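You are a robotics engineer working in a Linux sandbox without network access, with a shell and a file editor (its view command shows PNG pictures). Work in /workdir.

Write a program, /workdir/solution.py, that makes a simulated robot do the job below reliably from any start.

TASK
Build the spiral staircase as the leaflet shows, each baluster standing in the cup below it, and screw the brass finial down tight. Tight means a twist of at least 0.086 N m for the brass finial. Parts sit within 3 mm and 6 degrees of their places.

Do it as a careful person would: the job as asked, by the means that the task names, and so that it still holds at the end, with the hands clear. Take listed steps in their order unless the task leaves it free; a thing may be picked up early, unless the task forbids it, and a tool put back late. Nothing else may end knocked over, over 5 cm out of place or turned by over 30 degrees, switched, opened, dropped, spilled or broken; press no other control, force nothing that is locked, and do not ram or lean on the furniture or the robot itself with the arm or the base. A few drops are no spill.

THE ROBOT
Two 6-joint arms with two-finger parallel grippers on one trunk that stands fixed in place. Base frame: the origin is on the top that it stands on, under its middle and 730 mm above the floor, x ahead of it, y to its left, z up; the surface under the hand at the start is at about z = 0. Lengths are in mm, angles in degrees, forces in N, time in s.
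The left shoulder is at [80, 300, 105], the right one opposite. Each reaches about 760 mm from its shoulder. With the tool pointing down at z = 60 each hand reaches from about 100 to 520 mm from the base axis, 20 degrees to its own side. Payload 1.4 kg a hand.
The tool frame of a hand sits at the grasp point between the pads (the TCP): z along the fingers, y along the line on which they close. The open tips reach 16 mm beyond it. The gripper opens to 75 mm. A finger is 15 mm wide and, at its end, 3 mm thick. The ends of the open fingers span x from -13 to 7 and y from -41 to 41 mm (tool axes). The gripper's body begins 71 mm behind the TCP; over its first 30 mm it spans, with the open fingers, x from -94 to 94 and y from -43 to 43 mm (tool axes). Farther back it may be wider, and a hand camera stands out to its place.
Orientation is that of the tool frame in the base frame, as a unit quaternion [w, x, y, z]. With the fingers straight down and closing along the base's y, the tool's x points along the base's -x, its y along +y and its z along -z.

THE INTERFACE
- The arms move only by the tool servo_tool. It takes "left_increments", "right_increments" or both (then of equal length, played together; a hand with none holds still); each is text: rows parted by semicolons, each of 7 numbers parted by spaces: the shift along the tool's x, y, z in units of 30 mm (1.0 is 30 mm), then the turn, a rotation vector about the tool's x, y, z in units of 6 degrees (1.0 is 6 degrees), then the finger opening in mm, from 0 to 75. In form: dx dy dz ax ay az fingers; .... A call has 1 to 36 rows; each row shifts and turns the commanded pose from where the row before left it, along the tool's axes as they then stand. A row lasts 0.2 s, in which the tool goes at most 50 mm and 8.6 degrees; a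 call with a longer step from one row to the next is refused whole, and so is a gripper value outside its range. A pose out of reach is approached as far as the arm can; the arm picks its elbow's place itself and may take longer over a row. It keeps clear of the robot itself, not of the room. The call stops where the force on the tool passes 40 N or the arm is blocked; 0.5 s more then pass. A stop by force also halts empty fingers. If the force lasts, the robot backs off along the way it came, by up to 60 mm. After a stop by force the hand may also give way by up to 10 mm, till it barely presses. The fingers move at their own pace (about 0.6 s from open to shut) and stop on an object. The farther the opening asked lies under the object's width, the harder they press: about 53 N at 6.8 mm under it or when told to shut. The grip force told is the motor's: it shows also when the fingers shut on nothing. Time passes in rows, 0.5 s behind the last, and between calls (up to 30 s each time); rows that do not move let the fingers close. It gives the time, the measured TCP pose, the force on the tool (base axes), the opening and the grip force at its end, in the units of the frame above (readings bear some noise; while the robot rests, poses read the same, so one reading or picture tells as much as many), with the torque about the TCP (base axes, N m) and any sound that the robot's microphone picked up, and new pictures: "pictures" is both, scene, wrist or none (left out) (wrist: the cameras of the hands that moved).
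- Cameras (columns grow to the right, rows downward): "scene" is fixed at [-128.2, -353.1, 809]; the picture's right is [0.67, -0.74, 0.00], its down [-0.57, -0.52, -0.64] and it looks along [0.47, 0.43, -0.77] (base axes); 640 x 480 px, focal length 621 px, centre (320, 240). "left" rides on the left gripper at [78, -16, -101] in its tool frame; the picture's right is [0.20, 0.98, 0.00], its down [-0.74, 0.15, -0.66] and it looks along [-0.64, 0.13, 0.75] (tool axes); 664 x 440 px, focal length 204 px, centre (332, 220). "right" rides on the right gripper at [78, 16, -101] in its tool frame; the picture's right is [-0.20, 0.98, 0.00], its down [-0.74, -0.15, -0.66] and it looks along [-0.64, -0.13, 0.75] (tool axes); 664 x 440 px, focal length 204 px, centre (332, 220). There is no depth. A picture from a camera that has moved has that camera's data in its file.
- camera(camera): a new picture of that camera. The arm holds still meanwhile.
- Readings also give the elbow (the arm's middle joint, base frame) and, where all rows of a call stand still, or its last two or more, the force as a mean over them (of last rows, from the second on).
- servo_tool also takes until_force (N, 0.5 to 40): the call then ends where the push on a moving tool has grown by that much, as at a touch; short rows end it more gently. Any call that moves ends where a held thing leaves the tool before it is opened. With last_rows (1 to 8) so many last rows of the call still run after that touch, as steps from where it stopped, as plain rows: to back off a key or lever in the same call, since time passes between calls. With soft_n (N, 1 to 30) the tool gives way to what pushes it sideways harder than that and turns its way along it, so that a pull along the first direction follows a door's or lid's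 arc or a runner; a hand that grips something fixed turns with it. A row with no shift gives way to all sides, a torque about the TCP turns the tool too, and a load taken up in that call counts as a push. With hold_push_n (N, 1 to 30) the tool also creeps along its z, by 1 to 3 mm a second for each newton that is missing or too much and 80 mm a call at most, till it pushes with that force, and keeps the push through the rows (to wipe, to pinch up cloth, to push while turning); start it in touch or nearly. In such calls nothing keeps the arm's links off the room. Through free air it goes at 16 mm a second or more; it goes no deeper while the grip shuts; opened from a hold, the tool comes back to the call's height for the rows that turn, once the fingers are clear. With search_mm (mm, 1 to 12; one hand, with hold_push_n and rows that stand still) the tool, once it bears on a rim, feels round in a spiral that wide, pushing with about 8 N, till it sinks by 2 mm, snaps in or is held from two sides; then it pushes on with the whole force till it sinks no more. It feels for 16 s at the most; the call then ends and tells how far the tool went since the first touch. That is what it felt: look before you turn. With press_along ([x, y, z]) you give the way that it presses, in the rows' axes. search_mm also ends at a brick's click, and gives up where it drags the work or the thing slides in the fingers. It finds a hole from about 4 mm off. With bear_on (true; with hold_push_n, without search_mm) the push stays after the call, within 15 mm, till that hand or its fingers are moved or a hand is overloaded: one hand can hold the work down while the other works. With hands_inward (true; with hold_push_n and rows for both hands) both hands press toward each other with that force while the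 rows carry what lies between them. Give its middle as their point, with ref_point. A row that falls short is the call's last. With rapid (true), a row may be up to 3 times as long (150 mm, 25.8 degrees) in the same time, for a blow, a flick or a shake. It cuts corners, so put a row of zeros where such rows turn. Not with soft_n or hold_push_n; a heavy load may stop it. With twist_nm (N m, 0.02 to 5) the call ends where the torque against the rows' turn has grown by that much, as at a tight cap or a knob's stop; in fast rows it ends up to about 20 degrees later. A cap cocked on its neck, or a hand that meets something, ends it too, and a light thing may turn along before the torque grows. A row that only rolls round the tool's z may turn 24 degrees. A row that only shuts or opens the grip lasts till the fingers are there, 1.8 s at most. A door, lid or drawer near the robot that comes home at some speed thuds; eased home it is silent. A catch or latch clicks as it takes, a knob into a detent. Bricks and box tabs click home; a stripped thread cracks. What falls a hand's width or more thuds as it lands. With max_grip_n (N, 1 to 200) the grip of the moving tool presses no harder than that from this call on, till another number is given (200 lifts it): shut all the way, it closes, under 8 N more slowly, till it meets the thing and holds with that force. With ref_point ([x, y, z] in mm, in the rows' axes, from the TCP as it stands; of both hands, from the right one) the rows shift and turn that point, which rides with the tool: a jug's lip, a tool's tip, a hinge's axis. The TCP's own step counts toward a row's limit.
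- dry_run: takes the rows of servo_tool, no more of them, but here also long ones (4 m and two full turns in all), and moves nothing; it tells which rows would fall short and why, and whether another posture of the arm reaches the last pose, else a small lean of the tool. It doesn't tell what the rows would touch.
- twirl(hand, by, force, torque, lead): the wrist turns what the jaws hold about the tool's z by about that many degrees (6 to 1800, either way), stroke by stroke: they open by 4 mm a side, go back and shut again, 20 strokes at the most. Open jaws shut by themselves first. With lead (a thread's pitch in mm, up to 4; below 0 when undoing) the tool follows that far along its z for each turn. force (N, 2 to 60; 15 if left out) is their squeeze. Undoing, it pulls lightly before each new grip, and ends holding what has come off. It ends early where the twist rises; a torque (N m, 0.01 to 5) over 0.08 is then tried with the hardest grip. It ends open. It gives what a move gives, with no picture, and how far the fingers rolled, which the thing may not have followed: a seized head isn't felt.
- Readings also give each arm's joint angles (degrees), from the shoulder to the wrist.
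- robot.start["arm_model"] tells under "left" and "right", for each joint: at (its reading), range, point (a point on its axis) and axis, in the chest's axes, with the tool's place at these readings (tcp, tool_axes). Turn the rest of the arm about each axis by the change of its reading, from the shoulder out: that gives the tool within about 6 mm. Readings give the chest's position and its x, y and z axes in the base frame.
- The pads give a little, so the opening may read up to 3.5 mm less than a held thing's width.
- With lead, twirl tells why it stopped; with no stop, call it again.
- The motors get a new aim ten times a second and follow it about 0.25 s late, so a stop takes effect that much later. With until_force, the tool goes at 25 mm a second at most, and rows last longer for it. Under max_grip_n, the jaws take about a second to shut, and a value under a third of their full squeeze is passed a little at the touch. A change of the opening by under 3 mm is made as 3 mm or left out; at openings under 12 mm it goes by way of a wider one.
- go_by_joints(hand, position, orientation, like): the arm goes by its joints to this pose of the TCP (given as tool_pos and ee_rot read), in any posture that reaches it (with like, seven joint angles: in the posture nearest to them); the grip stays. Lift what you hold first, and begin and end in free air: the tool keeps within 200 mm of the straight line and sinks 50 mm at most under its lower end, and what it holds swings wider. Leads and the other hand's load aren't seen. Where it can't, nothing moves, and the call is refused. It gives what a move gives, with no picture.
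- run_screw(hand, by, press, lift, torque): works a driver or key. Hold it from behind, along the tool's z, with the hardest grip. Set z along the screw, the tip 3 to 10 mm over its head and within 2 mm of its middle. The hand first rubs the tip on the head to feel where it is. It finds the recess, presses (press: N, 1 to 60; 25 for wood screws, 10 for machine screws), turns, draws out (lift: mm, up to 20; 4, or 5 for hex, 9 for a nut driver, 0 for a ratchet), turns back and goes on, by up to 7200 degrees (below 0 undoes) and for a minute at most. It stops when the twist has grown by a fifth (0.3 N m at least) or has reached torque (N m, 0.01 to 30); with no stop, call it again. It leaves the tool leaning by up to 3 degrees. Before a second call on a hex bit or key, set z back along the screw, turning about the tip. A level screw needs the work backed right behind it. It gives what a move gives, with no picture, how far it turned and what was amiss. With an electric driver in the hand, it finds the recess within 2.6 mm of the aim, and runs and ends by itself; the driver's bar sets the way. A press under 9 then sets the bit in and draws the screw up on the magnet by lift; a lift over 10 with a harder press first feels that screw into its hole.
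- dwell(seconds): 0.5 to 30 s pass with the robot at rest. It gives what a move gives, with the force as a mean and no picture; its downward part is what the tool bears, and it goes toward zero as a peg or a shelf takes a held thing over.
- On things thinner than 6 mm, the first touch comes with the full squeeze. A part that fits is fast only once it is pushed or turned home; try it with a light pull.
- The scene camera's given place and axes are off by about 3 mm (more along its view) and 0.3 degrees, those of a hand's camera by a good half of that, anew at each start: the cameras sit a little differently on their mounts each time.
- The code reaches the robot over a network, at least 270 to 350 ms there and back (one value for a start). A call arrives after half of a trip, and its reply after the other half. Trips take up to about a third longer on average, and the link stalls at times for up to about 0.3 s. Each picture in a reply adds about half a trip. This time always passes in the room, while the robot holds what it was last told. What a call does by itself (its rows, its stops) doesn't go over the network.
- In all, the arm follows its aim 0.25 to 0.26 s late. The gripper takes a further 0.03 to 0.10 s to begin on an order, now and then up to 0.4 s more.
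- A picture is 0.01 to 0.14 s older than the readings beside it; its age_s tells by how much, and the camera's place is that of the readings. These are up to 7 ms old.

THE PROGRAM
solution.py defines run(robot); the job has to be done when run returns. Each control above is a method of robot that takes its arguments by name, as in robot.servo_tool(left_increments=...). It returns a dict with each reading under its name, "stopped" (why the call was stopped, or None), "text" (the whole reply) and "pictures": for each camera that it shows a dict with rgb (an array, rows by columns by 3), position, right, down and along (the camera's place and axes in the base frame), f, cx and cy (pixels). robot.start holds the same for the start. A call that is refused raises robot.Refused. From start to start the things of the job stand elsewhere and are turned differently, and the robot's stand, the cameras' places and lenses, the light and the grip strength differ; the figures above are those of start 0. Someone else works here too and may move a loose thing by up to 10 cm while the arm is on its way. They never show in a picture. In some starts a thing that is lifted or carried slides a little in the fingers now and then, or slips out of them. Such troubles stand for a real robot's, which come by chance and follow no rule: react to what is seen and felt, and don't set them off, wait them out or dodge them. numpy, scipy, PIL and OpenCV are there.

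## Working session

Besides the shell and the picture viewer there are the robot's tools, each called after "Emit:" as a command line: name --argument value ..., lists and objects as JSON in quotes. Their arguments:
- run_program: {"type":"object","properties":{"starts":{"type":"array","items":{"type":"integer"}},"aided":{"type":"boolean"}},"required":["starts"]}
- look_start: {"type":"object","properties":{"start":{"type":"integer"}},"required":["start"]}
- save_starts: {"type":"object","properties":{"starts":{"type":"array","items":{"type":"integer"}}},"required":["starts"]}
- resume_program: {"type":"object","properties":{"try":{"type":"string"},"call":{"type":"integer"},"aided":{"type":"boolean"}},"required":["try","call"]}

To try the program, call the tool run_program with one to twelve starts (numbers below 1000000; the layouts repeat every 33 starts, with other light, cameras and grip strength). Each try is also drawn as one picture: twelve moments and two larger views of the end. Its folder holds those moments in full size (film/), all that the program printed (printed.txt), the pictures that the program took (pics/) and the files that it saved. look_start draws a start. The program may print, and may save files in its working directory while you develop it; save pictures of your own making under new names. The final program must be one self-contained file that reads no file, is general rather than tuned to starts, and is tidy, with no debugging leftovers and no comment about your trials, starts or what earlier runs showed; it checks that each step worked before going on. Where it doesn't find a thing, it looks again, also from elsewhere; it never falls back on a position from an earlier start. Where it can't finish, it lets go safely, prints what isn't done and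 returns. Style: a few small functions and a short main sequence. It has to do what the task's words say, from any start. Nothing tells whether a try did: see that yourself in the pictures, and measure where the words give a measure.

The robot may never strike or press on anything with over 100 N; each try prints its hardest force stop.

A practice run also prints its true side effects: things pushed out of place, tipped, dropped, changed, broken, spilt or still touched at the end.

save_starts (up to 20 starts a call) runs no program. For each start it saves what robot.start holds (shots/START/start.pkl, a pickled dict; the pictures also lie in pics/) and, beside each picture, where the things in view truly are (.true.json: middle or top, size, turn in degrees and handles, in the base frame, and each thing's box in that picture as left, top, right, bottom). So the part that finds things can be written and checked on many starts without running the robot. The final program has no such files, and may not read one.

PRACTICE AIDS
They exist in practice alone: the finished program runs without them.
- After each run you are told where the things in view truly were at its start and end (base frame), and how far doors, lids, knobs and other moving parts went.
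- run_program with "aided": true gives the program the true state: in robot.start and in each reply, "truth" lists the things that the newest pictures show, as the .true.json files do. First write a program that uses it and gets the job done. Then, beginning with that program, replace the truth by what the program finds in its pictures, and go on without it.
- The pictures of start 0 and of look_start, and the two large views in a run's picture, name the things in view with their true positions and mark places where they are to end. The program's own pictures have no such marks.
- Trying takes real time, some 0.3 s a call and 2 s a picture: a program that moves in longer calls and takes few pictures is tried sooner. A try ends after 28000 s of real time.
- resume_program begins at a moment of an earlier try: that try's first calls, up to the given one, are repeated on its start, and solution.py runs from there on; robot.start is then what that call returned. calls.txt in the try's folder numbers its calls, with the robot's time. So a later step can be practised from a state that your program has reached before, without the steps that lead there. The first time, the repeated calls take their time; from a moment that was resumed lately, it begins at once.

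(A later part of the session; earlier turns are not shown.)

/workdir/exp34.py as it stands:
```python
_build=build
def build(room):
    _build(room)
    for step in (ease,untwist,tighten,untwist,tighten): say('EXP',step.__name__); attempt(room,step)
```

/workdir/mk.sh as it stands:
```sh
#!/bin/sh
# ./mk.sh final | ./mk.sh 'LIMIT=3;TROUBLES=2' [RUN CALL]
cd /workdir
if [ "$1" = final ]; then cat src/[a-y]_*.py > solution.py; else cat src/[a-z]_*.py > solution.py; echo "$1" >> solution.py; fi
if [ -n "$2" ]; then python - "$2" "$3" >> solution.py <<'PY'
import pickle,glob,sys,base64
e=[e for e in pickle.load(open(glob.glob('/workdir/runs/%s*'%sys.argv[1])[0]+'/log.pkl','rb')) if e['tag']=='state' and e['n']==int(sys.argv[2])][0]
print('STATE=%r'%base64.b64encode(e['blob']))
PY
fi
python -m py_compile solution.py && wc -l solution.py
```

```bash
cd /workdir; ./mk.sh 'LIMIT=99;TROUBLES=4' 029_start26 574; cat exp34.py >> solution.py; cat src/g_plan.py src/i_main.py | cut -c1-220
```

```text
1940 solution.py
# ---------------------------------------------------------------- choosing grips and ways

LEAST, STANDOFF = 3.0, 36.0  # the narrowest gap allowed; how far from a grip the hand begins and ends
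LIFT, HOVER, LOW = 45.0, 12.0, 7.0  # heights of a held part over the table, over an entry and over its seat
TURNS = np.arange(-150.0, 261, 5)  # by which a part on the pole may stand ahead of its place


def backed(poses, distance):
    """Tool poses drawn back and up."""
    poses = np.array(poses)
    poses[..., :3, 3] += distance * unit([0, 0, 1] - poses[..., :3, 2])
    return poses


def without(parts, part):
    return [other for other in parts if other is not part]


def strain(comfort):
    return np.where(comfort > LEAST, (np.maximum(14 - comfort, 0) / 2.5) ** 2, np.inf)


@lru_cache(maxsize=None)
def fits_round(kind, grip):
    """Whether the open hand gets to a grip without touching the part itself."""
    poses = np.array([backed(grip.pose, d) for d in np.linspace(0, STANDOFF, 4)])
    return hand_gaps(kind.beads, poses, grip.opening).min() > 2.5


def access(room, arm, kind, poses, choices, others, lift=LIFT):
    """The cost of getting to a part and lifting it, for each of its poses and each of some grips."""
    costs = np.full((len(poses), len(choices)), np.inf)
    for opening in {grip.opening for grip in choices}:
        same = np.array([grip.opening == opening and fits_round(kind, grip) for grip in choices])
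        tools = np.array(poses)[:, None] @ np.array([grip.pose for grip in choices])[same]
        coming = room.comfort(arm, [backed(tools, d) for d in np.linspace(0, STANDOFF, 4)], opening=opening, parts=others)
        going = room.comfort(arm, [shift(z=h) @ tools for h in (lift / 2, lift)], opening=opening - 10, parts=others)
        costs[:, same] = strain(np.vstack([coming, going]).min(0))
    return costs + [grip.cost + 15 * room.failures[grip] for grip in choices]


def standing(seat, pose):
    """How a part stands to its seat: how far off the axis, how high, and by how much it is turned."""
    local = inv(seat) @ pose
    return norm(local[:2, 3]), local[2, 3], wrap(bearing(local[:3, 0]) - 80) + 80


class Plan:
    """The ways in which the left hand can bring the next part to its seat."""

    def __init__(self, room, kind, others):
        self.room, self.kind, self.others, self.grids = room, kind, others, {}
        self.seat, self.entry = room.next_seat(kind)
        self.grips = [grip for grip in kind.grips if grip.held is grip]
        self.release = access(room, room.left, kind, self.seat @ joint_turns(2, TURNS), self.grips, others, LOW)
        self.remaining = np.where(kind.round | (TURNS == 0), 0, np.inf)  # the cost of seating a part that rests at a turn
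        for here in np.flatnonzero((TURNS >= 10) & (TURNS <= 200) & (not kind.round)):
            way = np.arange(here, np.argmin(abs(TURNS)) - 1, -1)
            costs = self.release[here] + np.maximum.accumulate(self.release[way]) + self.remaining[way, None]
            self.remaining[here] = costs.min() + 35

    def threaded(self, pose):
        """Whether a part in this pose is on the pole or in its socket."""
        off, height, _ = standing(self.seat, pose)
        return off < 5.5 and height < self.entry - 2 and pose[2, 2] > 0.98

    def grid(self, grip):
        """The (height, turn) steps through which a grip can carry the part, and the strain of each."""
        heights = np.linspace(LOW, self.entry + HOVER, round(self.entry / 12) + 2)
        steps = np.stack(np.meshgrid(heights, TURNS, indexing="ij"), -1).reshape(-1, 2)
        if not self.kind.round:  # low down, the rail has to stay ahead of the baluster before it
            steps = steps[(abs(steps[:, 1] - 103) < 100) | (steps[:, 0] > 62) | (steps == [LOW, 0]).all(1)]
        poses = self.seat @ joint_turns(2, steps[:, 1])
        poses[:, :3, 3] += steps[:, :1] * self.seat[:3, 2]
        strains = strain(self.room.comfort(self.room.left, poses @ grip.pose, opening=grip.opening - 10, parts=self.others))
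        return steps[strains < np.inf], strains[strains < np.inf]

    def way_down(self, grip, pose=None):
        """The cost and the steps of the best way to just over the seat: from a pose on the pole, or from over the entry."""
        endings = self.release[:, self.grips.index(grip)] + self.remaining
        if endings.min() == np.inf:
            return np.inf, None
        steps, strains = self.grids[grip] = self.grids.get(grip) or self.grid(grip)
        first = steps[:, 0] > self.entry + HOVER - 1
        if pose is not None:
            _, height, angle = standing(self.seat, pose)
            first = (abs(steps - [max(height, LOW), 0 if height < 20 and -25 < angle < 0 else angle]) < [7, 3]).all(1)
            endings = np.where((TURNS > max(angle - 10, 0)) & (height < 20 and not self.kind.round), np.inf, endings)
        if not first.any():
            return np.inf, None
        apart = abs(steps[:, None] - steps) / [12, 5]
        lengths = (apart < 1.4).all(2) * (norm(apart, axis=2) * (1 + strains) / 10 + (first * strains)[:, None])
        lengths, before, _ = dijkstra(lengths, indices=np.flatnonzero(first), return_predecessors=True, min_only=True)
        costs = np.where(steps[:, 0] == LOW, lengths + endings[np.searchsorted(TURNS, steps[:, 1])], np.inf)
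        return costs.min(), steps[trail(before, costs.argmin())]

    @lru_cache(maxsize=200)
    def placing(self, grip):
        return self.way_down(grip)[0]

    def taking(self, poses, others, dead_end=np.inf):
        """The cost of the whole step for each pose of a loose part and each of its grips."""
        costs = access(self.room, self.room.left, self.kind, poses, self.kind.grips, others)
        costs[:, [grip.held is not grip and not self.kind.round for grip in self.kind.grips]] = np.inf
        return costs + [min(self.placing(grip.held), dead_end) if column.min() < np.inf else 0
                        for grip, column in zip(self.kind.grips, costs.T)]

    def retaking(self, pose):
        """The same for a part that is on the pole already."""
        costs = access(self.room, self.room.left, self.kind, [pose], self.kind.grips, self.others, LOW)
        return costs + [self.way_down(grip.held, pose @ grip.pose @ inv(grip.held.pose))[0]
                        if cost < np.inf and grip.cost == grip.held.cost else np.inf for grip, cost in zip(self.kind.grips, costs[0])]

    def best_pick(self, parts):
        """The loose part to take next and the grip for it, or None."""
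        costs = np.vstack([self.retaking(part.pose) if self.threaded(part.pose)
                           else self.taking([part.pose], without(self.others, part)) for part in parts])
        part, grip = np.unravel_index(costs.argmin(), costs.shape)
        return (parts[part], self.kind.grips[grip]) if costs.min() < np.inf else None

    def best_restaging(self, arm, part):
        """The cost, grip and new resting pose of the best way for an arm to put a part within the left hand's means."""
        others = without(self.others, part)
        costs = access(self.room, arm, self.kind, [part.pose], self.kind.grips, others)[0]
        best = np.argsort(costs)[:min(12, (costs < np.inf).sum())]
        return self.best_place(arm, [self.kind.grips[i] for i in best], costs[best], others)

    def best_place(self, arm, choices, first_costs, others):
        kind, best = self.kind, (np.inf, None, None)
        rest = shift(*-place(kind.rests[1], kind.skeleton[:, :3]).mean(0)[:2]) @ kind.rests[1]
        for tried, spot in enumerate(free_spots(self.room, others) if choices else ()):
            poses = shift(*spot) @ joint_turns(2, np.arange(0, 360, 20)) @ rest
            costs = access(self.room, arm, kind, poses, [grip.held for grip in choices], others) + first_costs
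            poses, costs = poses[costs.min(1) < np.inf], costs[costs.min(1) < np.inf]
            if len(poses):
                costs += self.taking(poses, others, dead_end=300).min(1, initial=1000)[:, None]
                pose, grip = np.unravel_index(costs.argmin(), costs.shape)
                best = min(best, (costs.min(), choices[grip], poses[pose]), key=lambda option: option[0])
            if best[0] < min(first_costs) + 15 * tried:
                break
        return best


def free_spots(room, others):
    """Places on the table just in front of the robot, the roomiest first."""
    spots = np.array([(x, y, 0) for x in (130, 170) for y in range(-200, 641, 40)], float)
    beads = np.c_[spots + [0, 0, 40], np.full(len(spots), 55)][:, None]
    gaps = np.min([bead_gaps(beads, np.vstack([room.mast, *(part.beads() for part in others)])),
                   *(plane_gaps(beads, wall) for wall in room.walls), norm(spots - room.left.root, axis=1) - 170], 0)
    return spots[np.argsort(-gaps)[:(gaps > 0).sum()]]


# ---------------------------------------------------------------- the job

def steady(room, arm):
    """After trouble: lets go of what has slipped or will not move on the pole, or else backs off."""
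    arm.reply, arm.mishaps = room.robot.dwell(seconds=0.5), arm.mishaps + 1
    if arm.load and (not arm.holding() or (arm.threaded and arm.mishaps > 3)):
        arm.aim = arm.reading()
        part = let_go(room, arm)
        part.lost = not refit(room, arm, part, 12)
    elif arm.load and not arm.threaded and arm.goal()[2, 3] < 320:
        arm.settle(arm.line(shift(z=25) @ arm.goal()))
    elif not arm.load and arm.opening == 0:
        arm.grip(40)
        arm.settle(arm.line(backed(arm.goal(), STANDOFF)))


def find_lost(room):
    """Looks for whatever is not where it was."""
    if room.built[0].lost:
        relocate(room)
        room.built[0].lost = False
    for part in [part for part in room.loose if part.lost]:
        room.loose.remove(part)
        search(room, part.kind, part.middle())


def attempt(room, step, *arguments):
    """Does a step. Tells whether that went without trouble, and tidies up if not."""
    try:
        find_lost(room)
        room.shunned = ()
        step(room, *arguments)
        return True
    except (Trouble, room.robot.Refused) as trouble:
        print(f"Trouble: {trouble}.")
    for arm in room.arms:
        with suppress(Trouble):
            steady(room, arm)
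    return False


def build(room):
    """Puts the parts in place in their order, and tightens the finial."""
    for number, kind in enumerate(ORDER, 1):
        for _ in range(14):
            if len(room.built) <= number:
                attempt(room, advance, kind)
        if len(room.built) <= number:
            raise Trouble(f"part {number}, a {kind.name}, and those after it are not in place")
    if not any(attempt(room, tighten) for _ in range(4)):
        raise Trouble("the finial is not tight")


def run(robot):
    room = Room(robot)
    try:
        survey(room)
        build(room)
        print("The staircase is built and the finial is tight.")
    except (Trouble, robot.Refused) as trouble:
        print(f"Not done: {trouble}.")
    for arm in room.arms:
        with suppress(Trouble):
            if arm.load:
                (let_go if arm.threaded else set_aside)(room, arm)
            room.park(arm)
```

```bash
cd /workdir; cat src/b_zparts.py src/d_room.py | cut -c1-220
```

```text
# ---------------------------------------------------------------- the parts (origin: bottom of the bore) and the hand

REACH, RISE, PITCH = 61.0, 17.0, 30.0  # from the pole to a baluster; height and angle from one tread to the next
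KNOB, RAIL_END = (REACH, 0, 70.6), (55.8, -24.7, 57.1)
LANDING_POSTS = (0, 26.8, 53.6, 80.6)
FIRST_CUP, SOCKET = -75.0, -108.0  # bearings on the base


def plate(last):
    angles = np.linspace(-4, last, 6)
    return Solid([(polar(68, a, z), polar(2, a, z)) for a in angles for z in (13, RISE)])


def baluster(angle):
    foot = polar(REACH, angle, 0)
    return [post(foot, 1.73, RISE, 72), ball(foot + [0, 0, 73.4], 2.4, GREEN)]


def string(start, end, radius, spacing=7):
    """Beads (x, y, z, radius) along a line."""
    count = round(norm(np.subtract(end, start)) / spacing) + 1
    return np.c_[np.linspace(start, end, count), np.full(count, radius)]


def plate_beads(last):
    return [(*polar(r, a, 15), 6) for r in (30, 47, 62) for a in np.linspace(8, last - 5, round(r * last / 700))]


class Grip:
    """A way to take a part: the tool's pose in the part's frame, the part's width there, and how unwelcome it is.

    Once the fingers have closed it counts as its `held` grip: a slanted one turns the part, a round part has no front."""

    def __init__(self, pose, width, cost, held=None, play=16):
        self.pose, self.width, self.cost, self.held, self.opening = pose, width, cost, held or self, round(width + play)


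def grips(point, headings, leans, width, back=0, cost=0, slant=None):
    square = [Grip(tool(point, heading, lean) @ shift(z=-back), width, cost) for heading in headings for lean in leans]
    return square + [Grip(about(point, turn(*side * np.array(slant))) @ grip.pose, width, cost + 50, grip, 28)
                     for grip in square if slant for side in (-1, -0.5, 0.5, 1)]


def round_grips(height, width, leans, back=0):
    """The grips on a round part: from all sides as it stands, and from above as it lies."""
    standing = grips((0, 0, height), [0], leans, width, back)
    return [*standing, *(Grip(turn(z=a) @ grip.pose, width, 0, grip) for grip in standing for a in range(20, 360, 20)),
            *grips((0, 0, height), [0], range(60, 136, 15), width, 7, 10, slant=(36, 0, 0)),
            *grips((0, 0, height), [180], range(-135, -44, 15), width, 7, 20, slant=(36, 0, 0))]


class Kind:
    """A sort of part: solids for fitting its outline, beads for finding it and for keeping clear of it."""

    def __init__(self, name, height, solids, beads, more_beads=(), ups=((-1, 0, 0),), grips=(), holder=()):
        self.name, self.height, self.solids, self.colour, self.grips = name, height, solids, solids[0].colour, grips
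        self.skeleton, self.beads = np.vstack(beads), np.vstack([*beads, *more_beads])
        self.corners, self.at_rest = np.vstack([solid.corners for solid in solids]), [*solids, *holder]
        self.round = not self.beads[:, :2].any()
        self.share = 0.42 if self.colour == BRASS else 0.62  # of its outline that has to show for it to count as found
        self.proud = 7.0 if self.colour == BRASS else 0.0  # how far over its seat it stands until it is screwed down
        self.rests = [self.resting(np.array(up, float)) for up in [(0, 0, 1), *ups]]

    def resting(self, up):
        """The pose in which it lies on the table with a direction up and its first bead over the origin."""
        pose = turn(*unit(np.cross(up, (0, 0, 1))) * np.degrees(np.arccos(unit(up)[2])))
        return shift(*-place(pose, self.beads[0])[:2], -place(pose, self.corners)[:, 2].min()) @ pose


STEP = [post((0, 0, 0), 8.85, 0, RISE), box((8, 54.9), (-1.5, 1.5), (1.3, 13), GREEN),
        post((REACH, 0, 0), 1.73, 1.5, 13), bar(KNOB, RAIL_END, 1.46), *baluster(0)]
STEP_BEADS = [(0, 0, 8.5, 10.5), string((18, 0, 6), (48, 0, 6), 5, 10),
              string((REACH, 0, 24), (REACH, 0, 73), 2.5), string(KNOB, RAIL_END, 2)[1:]]
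STEP_GRIPS = [*grips((REACH, 0, 34), range(-200, -34, 15), (50, 58, 68), 3.5, back=10, cost=15),
              *grips((0, 0, 11), (*range(-30, 61, 15), *range(150, 241, 15)), (-20, 0, 20, 40, 56, 62), 17.7, back=9, cost=15),
              *grips((58.4, -12.4, 60), (-12, 168), range(-20, 61, 10), 28.4, cost=30)]
RAILS = [(polar(REACH, a, 70.2), polar(REACH, b, 70.2)) for a, b in zip(LANDING_POSTS, LANDING_POSTS[1:])]
LEANS = (40, 50, 60, 70, 35, 20, 5, -10, -25)

TREAD = Kind("tread", RISE, [*STEP, plate(34.5), post(polar(REACH, PITCH, 0), 4.55, RISE, 20.3)],
             STEP_BEADS, plate_beads(34.5), [(-6, -30, 95), (40, -75, -52), (-12, 92, 38), (59, 38, -71)],
             [*grips(polar(REACH, -3.5, 62), (78, -102), LEANS, 3.5, slant=(0, 0, 36)), *STEP_GRIPS])
LANDING = Kind("landing", RISE, [*STEP, plate(86), *(bar(*ends, 1.46) for ends in RAILS),
                                 *(solid for angle in LANDING_POSTS[1:] for solid in baluster(angle))],
               [*STEP_BEADS, *(string(*ends, 2)[1:-1] for ends in RAILS),
                *(string(polar(REACH, a, 24), polar(REACH, a, 73), 2.5) for a in LANDING_POSTS[1:])],
               plate_beads(86), [(-5, -19, 98), (59, 46, -67), (98, -20, -7), (-12, 92, 38), (-84, -53, -8)],
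               [*grips(polar(REACH, 77, 62), (157, -23), LEANS, 3.5, slant=(0, 0, 36)),
                *(grip for a in LANDING_POSTS[:3] for grip in grips(polar(59.5, a, 62), (a + 90, a - 90), LEANS, 6)),
                *STEP_GRIPS])
SLEEVE = Kind("sleeve", 56, [post((0, 0, 0), 6.5, 0, 56)], [string((0, 0, 6), (0, 0, 51), 7)],
              grips=round_grips(42, 13, (40, 50, 20)))
NEWEL = Kind("newel post", 68, [post((0, 0, 0), 3.45, 10, 57), post((0, 0, 0), 2.45, 0, 10), ball((0, 0, 63.3), 4.3, BRASS)],
             [string((0, 0, 16), (0, 0, 58), 4.5)], [(0, 0, 4, 4.5), (0, 0, 65, 5)],
             grips=round_grips(44, 7, (30, 40, 20)), holder=[post((0, 0, 0), 7, -1, 15, None)])
FINIAL = Kind("finial", 34, [post((0, 0, 0), 8.3, 0, 17, BRASS), ball((0, 0, 26.6), 7.4, BRASS)],
              [string((0, 0, 5), (0, 0, 27), 9)], ups=[(-1, 0, 0), (-1, 0, 0.35), (-1, 0, -0.35)],
              grips=[*round_grips(10, 16.6, (45,), 7),
                     *(Grip(turn(y=-90) @ grip.pose, 34, 40) for grip in grips((17, 0, 0), (90, -90), range(-20, 50, 15), 34, 7))])
BASE = Kind("base", 0, [post(polar(REACH, SOCKET, 0), 6, 0, 10), post(polar(REACH, FIRST_CUP, 0), 4.4, 0, 3.5)],
            [string((0, 0, 0), (0, 0, POLE - 3), 4),
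             *(string((x, -66, -12), (x, 66, -12), 15, 22) for x in range(-66, 67, 22))])
ORDER = [NEWEL, *[TREAD] * 7, LANDING, SLEEVE, FINIAL]


class Part:
    """A part and its pose; `lost` if it has to be looked for."""

    def __init__(self, kind, pose, lost=False):
        self.kind, self.pose, self.lost = kind, pose, lost

    def beads(self):
        return place(self.pose, self.kind.beads)

    def middle(self):
        return place(self.pose, self.kind.skeleton[:, :3]).mean(0)

    def lying(self):
        return self.kind.round and abs(self.pose[2, 2]) < 0.7


@lru_cache(maxsize=None)
def hand_solids(opening):
    """The fingers and the gripper's body, in the tool's frame."""
    sections = [(16, -6, 0, 3), (-12, -24, 0, 8), (-45, -50, 3, 22), (-71, -72, 3, 25)]
    fingers = [Solid([(x, side * (opening / 2 + y), z) for z, back, inner, outer in sections
                      for x in (back, 7) for y in (inner, outer)]) for side in (1, -1)]
    half = max(45, opening / 2 + 26)
    body = Solid([(x, y, z) for x, front in ((-96, -58), (9, -69)) for y in (-half, half) for z in (front, -97)])
    return [*fingers, body, post((-44, 0, 0), 32, -135, -95, None)]


# ---------------------------------------------------------------- keeping clear of things

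LINK_BEADS = [[(-20, 0, -75, 48), (0, 0, 0, 52)],
              [(0, 0, -205, 42), (0, 0, -150, 36), (0, 0, -100, 36), (0, 0, -55, 48), (0, 0, 0, 58)],
              [(-205, 0, -15, 50), (-155, 0, 0, 36), (-105, 0, 0, 36), (-55, 0, 0, 42), (0, 0, 0, 60)],
              [(-44, 0, -125, 42), (-44, 0, -170, 42), (-105, 0, -168, 48)]]
HAND_BEADS = [(-44, 0, -85, 66), (-22, 0, -45, 60), (0, 0, 0, 44)]


def arm_beads(arm, joints):
    """Beads round an arm's links and its camera (the last four), and the tool's pose."""
    frames = arm.frames(joints)
    camera = [(x, -18 * arm.side, -116, radius) for x, radius in ((10, 12), (35, 12), (60, 12), (90, 24))]
    groups = [place(frame, beads) for frame, beads in zip(frames, LINK_BEADS)]
    return np.concatenate([*groups, place(frames[-1], camera)], -2), frames[-1]


def bead_gaps(beads, others):
    """For each set of beads, the narrowest gap to the other beads."""
    beads, others = np.float32(beads), np.float32(others)
    squares = ((beads[..., :3] ** 2).sum(-1)[..., None] + (others[..., None, :, :3] ** 2).sum(-1)
               - 2 * beads[..., :3] @ np.swapaxes(others[..., :3], -1, -2))
    return ((np.sqrt(abs(squares)) - others[..., None, :, 3]).min(-1) - beads[..., 3]).min(-1)


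def plane_gaps(beads, planes):
    """For each set of beads, the narrowest gap to the convex body that the planes bound."""
    planes = np.asarray(planes, float)
    return ((beads[..., :3] @ planes[:, :3].T + planes[:, 3]).max(-1) - beads[..., 3]).min(-1)


def hand_gaps(beads, poses, opening):
    """For each tool pose and its set of beads, the narrowest gap between them and the hand."""
    local = place(inv(poses), beads)
    rows, columns = np.nonzero((abs(local[..., :3] - [-44, 0, -60]) - local[..., 3:] < [72, 75, 96]).all(-1))
    gaps = np.full(len(poses), 40.0)
    for solid in hand_solids(opening):
        np.minimum.at(gaps, rows, plane_gaps(local[rows, columns, None], solid.planes))
    return gaps


def trail(before, end):
    """The chain of nodes that a shortest-path search found to the end."""
    return [end] if before[end] < 0 else [*trail(before, before[end]), end]


class Room:
    """The arms, and everything that they have to keep clear of."""

    def __init__(self, robot):
        self.robot, self.dice = robot, np.random.default_rng(0)
        self.left, self.right = self.arms = Arm(robot, "left"), Arm(robot, "right")
        self.loose, self.built, self.walls, self.failures = [], [], [], Counter()
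        self.shunned = ()  # beads round the space in which something may be that has not been found
        camera = robot.start["pictures"]["scene"]["position"]
        self.mast = np.vstack([string((0, 0, 15), (0, 0, 60), 50, 45), string((0, 0, 100), (0, 0, 420), 36, 40),
                               string((0, 0, 60), camera, 30, 40)[:20]])

    @property
    def base(self):
        return self.built[0].pose

    @property
    def parts(self):
        return self.built + self.loose

    def missing(self, kind):
        known = [*self.parts, *(arm.load for arm in self.arms if arm.load)]
        return ORDER.count(kind) - sum(part.kind is kind for part in known)

    def scene(self):
        return View(self.robot.camera(camera="scene")["pictures"]["scene"])

    def move_base(self, pose):
        motion = pose @ inv(self.base)
        for part in self.built:
            part.pose = motion @ part.pose

    def next_seat(self, kind):
        """Where the next part belongs, and how far above that it meets the socket or the pole."""
        if kind is NEWEL:
            return self.base @ shift(*polar(REACH, SOCKET, 0)), 10.0
        height = sum(part.kind.height for part in self.built[2:])
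        return self.base @ shift(z=height) @ turn(z=FIRST_CUP + PITCH * len(self.built[2:])), POLE - height

    def clearance(self, arm, joints, opening=None, load=None, parts=None, floor=-8):
        """The narrowest gap for each joint position. load: a part with its pose in the tool's frame."""
        joints, opening = np.atleast_2d(joints), round(arm.opening if opening is None else opening)
        other = self.right if arm is self.left else self.left
        others, other_pose = arm_beads(other, other.aim)
        others = np.vstack([others, place(other_pose, HAND_BEADS), *([place(other_pose, other.load.beads())] if other.load else [])])
        things = np.vstack([self.mast, *self.shunned, others + [0, 0, 0, 15], *(part.beads() for part in (self.parts if parts is None else parts))])
        corners = np.pad(np.vstack([solid.corners for solid in hand_solids(opening)]), ((0, 0), (0, 1)))
        gaps, possible = np.full(len(joints), -99.0), np.flatnonzero(slack(joints) >= 2)
        for first in range(0, len(possible), 64):
            beads, poses = arm_beads(arm, joints[possible[first:first + 64]])
            moving = beads[:, 2:] if load is None else np.hstack([beads[:, 2:], place(poses, load.beads())])
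            outermost = np.hstack([moving, place(poses, corners)])
            gaps[possible[first:first + 64]] = np.min([
                bead_gaps(moving, things), bead_gaps(moving[:, 13:], beads[:, :6]),
                hand_gaps(things, poses, opening), hand_gaps(beads[:, :6], poses, opening),
                plane_gaps(outermost[:, 9:], [(0, 0, 1, -floor)]), plane_gaps(beads[:, 2:], [(0, 0, 1, -12)]),
                *(plane_gaps(outermost, wall) for wall in self.walls)], 0)
        return gaps

    def comfort(self, arm, poses, **options):
        """For any array of tool poses, the lesser of the gap to other things and the play left in the joints."""
        joints = arm.solve(poses).reshape(-1, 6)
        return np.minimum(self.clearance(arm, joints, **options), 2 * slack(joints) - 4).reshape(np.shape(poses)[:-2])

    def route(self, arm, goal, floor, extra=0):
        """Joint positions by which straight moves lead to the goal clear of everything; if need be, by extra stops near both ends."""
        @lru_cache(maxsize=None)
        def free(i, j):
            way = np.linspace(stops[i], stops[j], int(abs(stops[i] - stops[j]).max() / 2.5) + 2)
            gaps = self.clearance(arm, way, load=arm.load, floor=floor)
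            share = np.linspace(0, 1, len(way))
            return (gaps >= np.minimum(14, np.minimum(gaps[0] - 1 + 8 * share, gaps[-1] - 1 + 8 * share[::-1]))).all()

        stops = arm.solve([tool(arm.root + polar(radius, azimuth, z), azimuth, lean) for azimuth in range(-100, 101, 20)
                           for radius in (170, 250, 340, 430) for z, lean in ((160, 10), (240, 30), (320, 45), (270, 70))])
        stops = np.vstack([stops, *(self.dice.normal(end, 14, (extra, 6)) for end in (arm.aim, goal))])
        stops = np.array([arm.aim, *stops[self.clearance(arm, stops, load=arm.load, floor=floor) > 15], goal])
        lengths = norm(stops[:, None] - stops, axis=2) + 10
        for _ in range(600):
            way = trail(dijkstra(lengths, indices=0, return_predecessors=True)[1], len(stops) - 1)
            blocked = [leg for leg in zip(way, way[1:]) if not free(*leg)]
            if not blocked:
                break
            lengths[tuple(np.transpose(blocked))] = 0
        if not blocked and way[0] == 0:
            return stops[way]
        if extra:
            raise Trouble(f"the {arm.name} arm finds no free way")
        return self.route(arm, goal, floor, 100)

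    def travel(self, arm, goal, floor=20):
        """Takes the arm to a joint position and lets it come to rest there."""
        route = self.route(arm, goal, floor)
        arm.anchor()
        arm.settle([row for start, end in zip(route, route[1:]) for row in (*arm.swing(start, end), end)])

    def park(self, arm):
        """Folds an arm out of the other's way."""
        places = arm.solve([tool(arm.root + polar(180, arm.side * azimuth, 250), arm.side * azimuth, 35) for azimuth in (20, 0, -20)])
        goal = places[np.argmax(self.clearance(arm, places, load=arm.load) > 20)]
        if abs(goal - arm.aim).max() > 1:
            self.travel(arm, goal)
```

```bash
cd /workdir; cat tmp/plan.py | cut -c1-220; cat tmp/s7.py | cut -c1-220; cat tmp/s10.py | cut -c1-220; sed -n '/def find_walls/,$p' src/e_find.py | cut -c1-200; ls shots | tr '\n' ' '; ls shots/6 shots/6/pics
```

```text
exec(open('dev.py').read())
CEN={'stair tread':(TREAD,(29.5,6.4,36.5)),'stair landing':(LANDING,(29.5,21,36.5)),'pole sleeve':(SLEEVE,(0,0,28)),'newel post':(NEWEL,(0,0,34)),'brass finial':(FINIAL,(0,0,17))}
def alltruth(s):
    T={}
    for f in glob.glob(f'shots/{s}/pics/*.true.json'):
        for t in json.load(open(f))['things']: T[t['name'],tuple(t['centre'])]=t
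    return list(T.values())
def true_room(s):
    class R: start=pickle.load(open(f'shots/{s}/start.pkl','rb'))
    room=Room(R); T=alltruth(s); b=[t for t in T if t['name']=='tiled stair base'][0]
    room.built=[Part(BASE,shift(*b['centre'][:2],DECK)@turn(z=b['yaw']))]
    sl=[t for t in T if 'sleeve' in t['name'] or 'newel' in t['name']]
    x0,y0=(sl[0]['centre'][0],sl[0]['centre'][1]+50*('newel' in sl[0]['name'])) if sl else (242,{6:120,25:320}[s])
    for t in T:
        if t['name'] in CEN:
            k,c=CEN[t['name']]
            if k.round: P=turn(z=t['yaw'] if k is not FINIAL else (s*97)%360)@turn(y=t['tilt'])
            else:
                r=rotation(k.rests[1]); P=turn(*unit(r)*t['tilt']); P=turn(z=t['yaw']-bearing(P[:3,0]))@P
            room.loose.append(Part(k,shift(*t['centre'])@P@shift(*-np.array(c))))
    e=y0-322; room.walls=[[(0,-1,0,y0+345)],[(-1,0,.2,x0+283),(0,-1,0,y0-140),(0,0,1,-275)],[(0,1,0,-(e-15)),(0,0,1,-88),(-1,0,0,x0+160)],[(-1,0,.2,x0+283),(0,1,0,-(e-25))],[(0,1,0,-e),(0,0,1,-20),(-1,0,0,x0-30)],[(0,1,0
    for a in room.arms: a.aim=a.solve(tool(a.root+polar(180,20*a.side*(a.side<0),250),20*a.side*(a.side<0),35))
    return room
def gname(g): return '~'*(g.held is not g)+gname0(g.held)
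def gname0(g): return '%s%.0f/%.0f'%('h' if g.width==17.7 else 'e' if g.width==28.4 else 'b' if g.cost else '',bearing(-g.pose[:3,0]) if abs(g.pose[2,2])>.99 else bearing(g.pose[:3,1])-90,np.degrees(np.arctan2(-g.pose[2,
if __name__=='__main__' and len(sys.argv)>1:
  for s in map(int,sys.argv[1:]):
    room=true_room(s); t0=time.time(); out=[]
    for kind in (NEWEL,*[TREAD]*7,LANDING,SLEEVE,FINIAL):
        parts=[p for p in room.loose if p.kind is kind]; note=''; pick=0
        for i in range(3*bool(parts)):
            plan=Plan(room,kind,room.parts); pick=plan.best_pick(parts)
            if pick: break
            (c,g,pose),arm,part=min([(plan.best_restaging(a,p),a,p) for a in room.arms for p in parts],key=lambda o:o[0][0])
            if not g: break
            note+=' S%s(%s)'%(arm.name[0],gname(g)); part.pose=pose
        if pick:
            part,g=pick; room.loose.remove(part); c,way=plan.way_down(g.held); d=0 if kind.round else way[-1,1]; note+=' %s d%d c%d'%(gname(g),d,c)
            for _ in range(4):
                if d:
                    part.pose=plan.seat@turn(z=d); plan=Plan(room,kind,room.parts); pk=plan.best_pick([part])
                    if not pk: note+='>FAIL'; break
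                    g=pk[1]; d=plan.way_down(g,part.pose)[1][-1,1]; note+='>%s d%d'%(gname(g),d)
        elif pick is None: note+=' FAIL %s'%[p.middle()[:2].round() for p in parts]; room.loose.remove(parts[0])
        else: note+=' -'
        room.built.append(Part(kind,room.next_seat(kind)[0])); out.append(kind.name[:2]+note)
    print(s,round(time.time()-t0),'|'.join(out),flush=True)
import sys; sys.argv=sys.argv[:1]
exec(open('tmp/plan.py').read())

for s,xy in ((6,(633,-44)),(9,(562,-184)),(23,(611,-92)),(32,(521,6)),(1,(154,241)),(27,(134,215))):
    room=true_room(s); part=min(room.loose,key=lambda p:norm(p.middle()[:2]-xy)); k=part.kind
    print(s,k.name,part.middle().round(),'yaw %.0f'%bearing(part.pose[:3,0]),'base',room.base[:2,3],'foot',room.walls[1][0][3],'kit',-room.walls[4][0][3])
    for arm in room.arms:
        T=part.pose@np.array([g.pose for g in k.grips]); P=np.array([backed(T,d) for d in (0,18,36)]+[shift(z=45)@T]); sl=(2*slack(arm.solve(P))-4).min(0)
        ok=[i for i in np.argsort(-sl) if sl[i]>-4 and fits_round(k,k.grips[i])]
        W=room.walls; res=[]
        for i in ok:
            g=k.grips[i]; c=room.clearance(arm,arm.solve(P[:,i]),opening=g.opening,parts=[]).min(); room.walls=[]; c2=room.clearance(arm,arm.solve(P[:,i]),opening=g.opening,parts=[]).min(); room.walls=W
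            res.append((min(c,sl[i]),'%s j%.0f c%.0f/%.0f'%(gname(g),sl[i],c,c2)))
        print('  ',arm.name,len(ok),[r[1] for r in sorted(res)[::-1][:4]])
import sys; sys.argv=sys.argv[:1]
exec(open('tmp/plan.py').read())
def comps(room,P,op):
    a=room.left; q=a.solve(P).reshape(-1,6); W=room.walls; sl=(2*slack(q)-4).min()
    w=room.clearance(a,q,opening=op,parts=[]).min(); room.walls=[]; c=room.clearance(a,q,opening=op).min(); room.walls=W; return sl,w,c
for s,k in ((24,4),(19,4)):
    room=true_room(s); room.loose=[]
    for kind in ORDER[:1+k]: room.built.append(Part(kind,room.next_seat(kind)[0]))
    plan=Plan(room,TREAD,room.parts); print(s,room.base[:2,3],'seat yaw %.0f'%bearing(plan.seat[:3,0]),'bearing %.0f'%bearing(room.base[:3,3]-room.left.root))
    res=[]
    for g in plan.grips:
        T=plan.seat@g.pose; sl,w,c=comps(room,[backed(T,d) for d in (0,18,36)],g.opening)
        res.append((min(sl,w,c),'%s j%.0f w%.0f p%.0f%s'%(gname(g),sl,w,c,'' if fits_round(TREAD,g) else ' X')))
    print('  ',[r[1] for r in sorted(res)[::-1][:7]])
    for i,g in enumerate(plan.grips):
        ok=TURNS[(plan.release[:,i]<np.inf)&(TURNS>=0)&(TURNS<=200)]
        if len(ok) and ok[0]<70: print('    %s:%d..%d'%(gname(g),ok[0],ok[-1]),end='')
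    print('\n    remaining',TURNS[plan.remaining<np.inf])
def find_walls(views, base=None):
    """The wall at the left and, round the base, the two leaflets and the other kit, as convex bodies."""
    ys = np.arange(330.0, 1000, 4)
    across = woodiness(views, np.arange(120.0, 420, 10), ys).mean(0)
    walls = [[(0, -1, 0, ys[np.argmax(np.cumsum(across - np.percentile(across, 90) + 0.2))] - 8)]]
    if base is not None:
        x, y = base[:2, 3]
        xs = np.arange(x + 60, x + 290, 3)
        foot = min(steepest(xs, woodiness(views, xs, y + np.arange(side, side + 100, 5)).mean(1)) for side in (-80, 60)) - 5
        ys = np.arange(y + 30, y - 290, -3)
        end = steepest(ys, -woodiness(views, foot + np.arange(15, 40, 4), ys).mean(0))
        ys = np.arange(end - 100, end - 280, -4)
        kit = steepest(ys, woodiness(views, foot - np.arange(150, 290, 8), ys).mean(0))
        face = (-1, 0, 0.22, foot)
        walls += [[face, (0, -1, 0, end - 5), (0, 0, 1, -275)], [face, (0, 1, 0, 55 - kit)],
                  *([(0, 1, 0, aside - kit), (-1, 0, 0, foot - front), (0, 0, 1, -height)]
                    for aside, front, height in ((0, 310, 20), (8, 125, 88), (150, 310, 155)))]
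    return walls


def see_base(view, built, least=20):
    """The base's pose in a view: of those that its tiles allow, the one that the green things on it fit; or None."""
    poses, corners = base_guesses(view)
    if corners < least:
        return None
    greens = np.vstack([polar(REACH, SOCKET, 6), polar(REACH, FIRST_CUP, 2),
                        *(place(inv(built[0].pose) @ part.pose, part.kind.skeleton[:, :3]) for part in built[1:10])])
    scores = presence([view], place(np.array(poses), greens), GREEN, 0.01).mean(1)
    return track_base(view, poses[scores.argmax()])[0] if np.ptp(np.sort(scores)[-2:]) > 0.2 else None


def levelled(base):
    """The base's pose, set flat on the table unless it clearly is not."""
    flat = shift(*base[:2, 3], DECK) @ turn(z=bearing(base[:3, 0]))
    return flat if base[2, 2] > np.cos(np.radians(1.2)) else base


def spots(views, middle, extent, kind, height):
    """The places at some height over the table where a part's colour shows most."""
    steps = np.arange(-extent, extent, 3.0)
    grid = np.stack(np.meshgrid(middle[0] + steps, middle[1] + steps, [height]), -1)[:, :, 0]
    found = blur(presence(views, grid, kind.colour), 1)
    peaks = (found == cv2.dilate(found, np.ones((9, 9)))) & (found > 0.15)
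    return grid[peaks][np.argsort(-found[peaks])]


def match(views, kind, origin, rests):
    """The pose near an origin in which a part's skeleton lies best on its colour, and how well."""
    poses = np.array([shift(*origin) @ joint_turns(2, np.arange(0, 360, 8)) @ rest for rest in rests]).reshape(-1, 4, 4)
    dice = np.random.default_rng(0)
    for size in (1, 1, 0.7, 0.5, 0.3, 0):
        scores = presence(views, place(poses, kind.skeleton[:, :3]), kind.colour).mean(1)
        best = poses[np.argsort(-scores)[:4]]
        poses = np.array([*best, *(shift(*dice.normal(0, [2, 2, 1.5]) * size) @ pose
                                   @ about(kind.skeleton[0, :3], turn(*dice.normal(0, 3.5 * size, 3) * [1, 1, not kind.round]))
                                   for pose in best for _ in range(40 * (size > 0)))])
    return best[0], scores.max()


def either_way(kind, pose):
    """The pose and, for a finial that lies on the table, its reverse: from afar they look alike."""
    return [pose, pose @ about((0, 0, kind.height / 2), turn(x=180))][:1 + (kind is FINIAL and abs(pose[2, 2]) < 0.7)]


def verify(views, kind, pose, others=()):
    """Refines a pose by the outline in the nearest views; also tells what share of the outline they show."""
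    middle = place(pose, kind.skeleton[:, :3])
    clear = [view.marks_at(middle)[:, FREE].mean() ** 3 / norm(view.eye - middle[0]) for view in views]
    fits = [(view, *trace(view, kind.at_rest, pose, [3] * 6, 6, others)) for view in np.take(views, np.argsort(clear)[:-6:-1])]
    fits = [fit for fit in sorted(fits, key=lambda fit: -fit[2])[:3] if fit[2] > 0.2]
    if len(fits) < 2:
        return pose, 0.0
    pose = fuse([(view, 0, edges) for view, _, _, edges in fits], [pose], [[4, 4, 4, 5, 5, 5]])[0]
    return pose, np.mean([fit[2] for fit in fits])


def find_parts(room, views, middle, extent, fallen=False):
    """Adds to the room those of the missing parts that the views show. fallen: they may lie on any side."""
    def taken(points):
        known = np.vstack([part.beads() for part in room.parts])
        return (norm(points[:, None, :3] - known[:, :3], axis=2) < known[:, 3] + 3).any(1)

    for kind in (LANDING, TREAD, SLEEVE, NEWEL, FINIAL):
        standing = kind in (SLEEVE, NEWEL) and not fallen
        rests = kind.rests if fallen else kind.rests[:1] if standing else kind.rests[1:] if kind is FINIAL else kind.rests[:2]
        places = spots(views, middle, extent, kind, 35 if standing else 10) if room.missing(kind) else np.empty((0, 3))
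        outside = np.min([plane_gaps(np.pad(places, ((0, 0), (0, 1)))[:, None], wall) for wall in room.walls], 0) > 0
        places = places[outside & ~taken(places)][:8 if kind.round else 26]
        guesses = [match(views, kind, [*spot[:2], 2], rests) for spot in places]
        fits = [(*verify(views, kind, pose), score) for guess, score in guesses if score > (0.65 if kind is FINIAL else 0.3)
                for pose in either_way(kind, guess)]
        for pose, share, score in sorted(fits, key=lambda fit: -fit[1] - fit[2] / 2):
            if room.missing(kind) and share > kind.share and taken(place(pose, kind.skeleton)).mean() < 0.4:
                room.loose.append(Part(kind, pose))


0 1 10 11 12 13 14 15 16 17 18 19 2 20 21 22 23 24 25 26 27 28 29 3 30 31 32 4 5 6 7 8 9 shots/6:
pics
start.pkl

shots/6/pics:
000_left.json
000_left.png
000_left.true.json
000_right.json
000_right.png
000_right.true.json
000_scene.json
000_scene.png
000_scene.true.json
```

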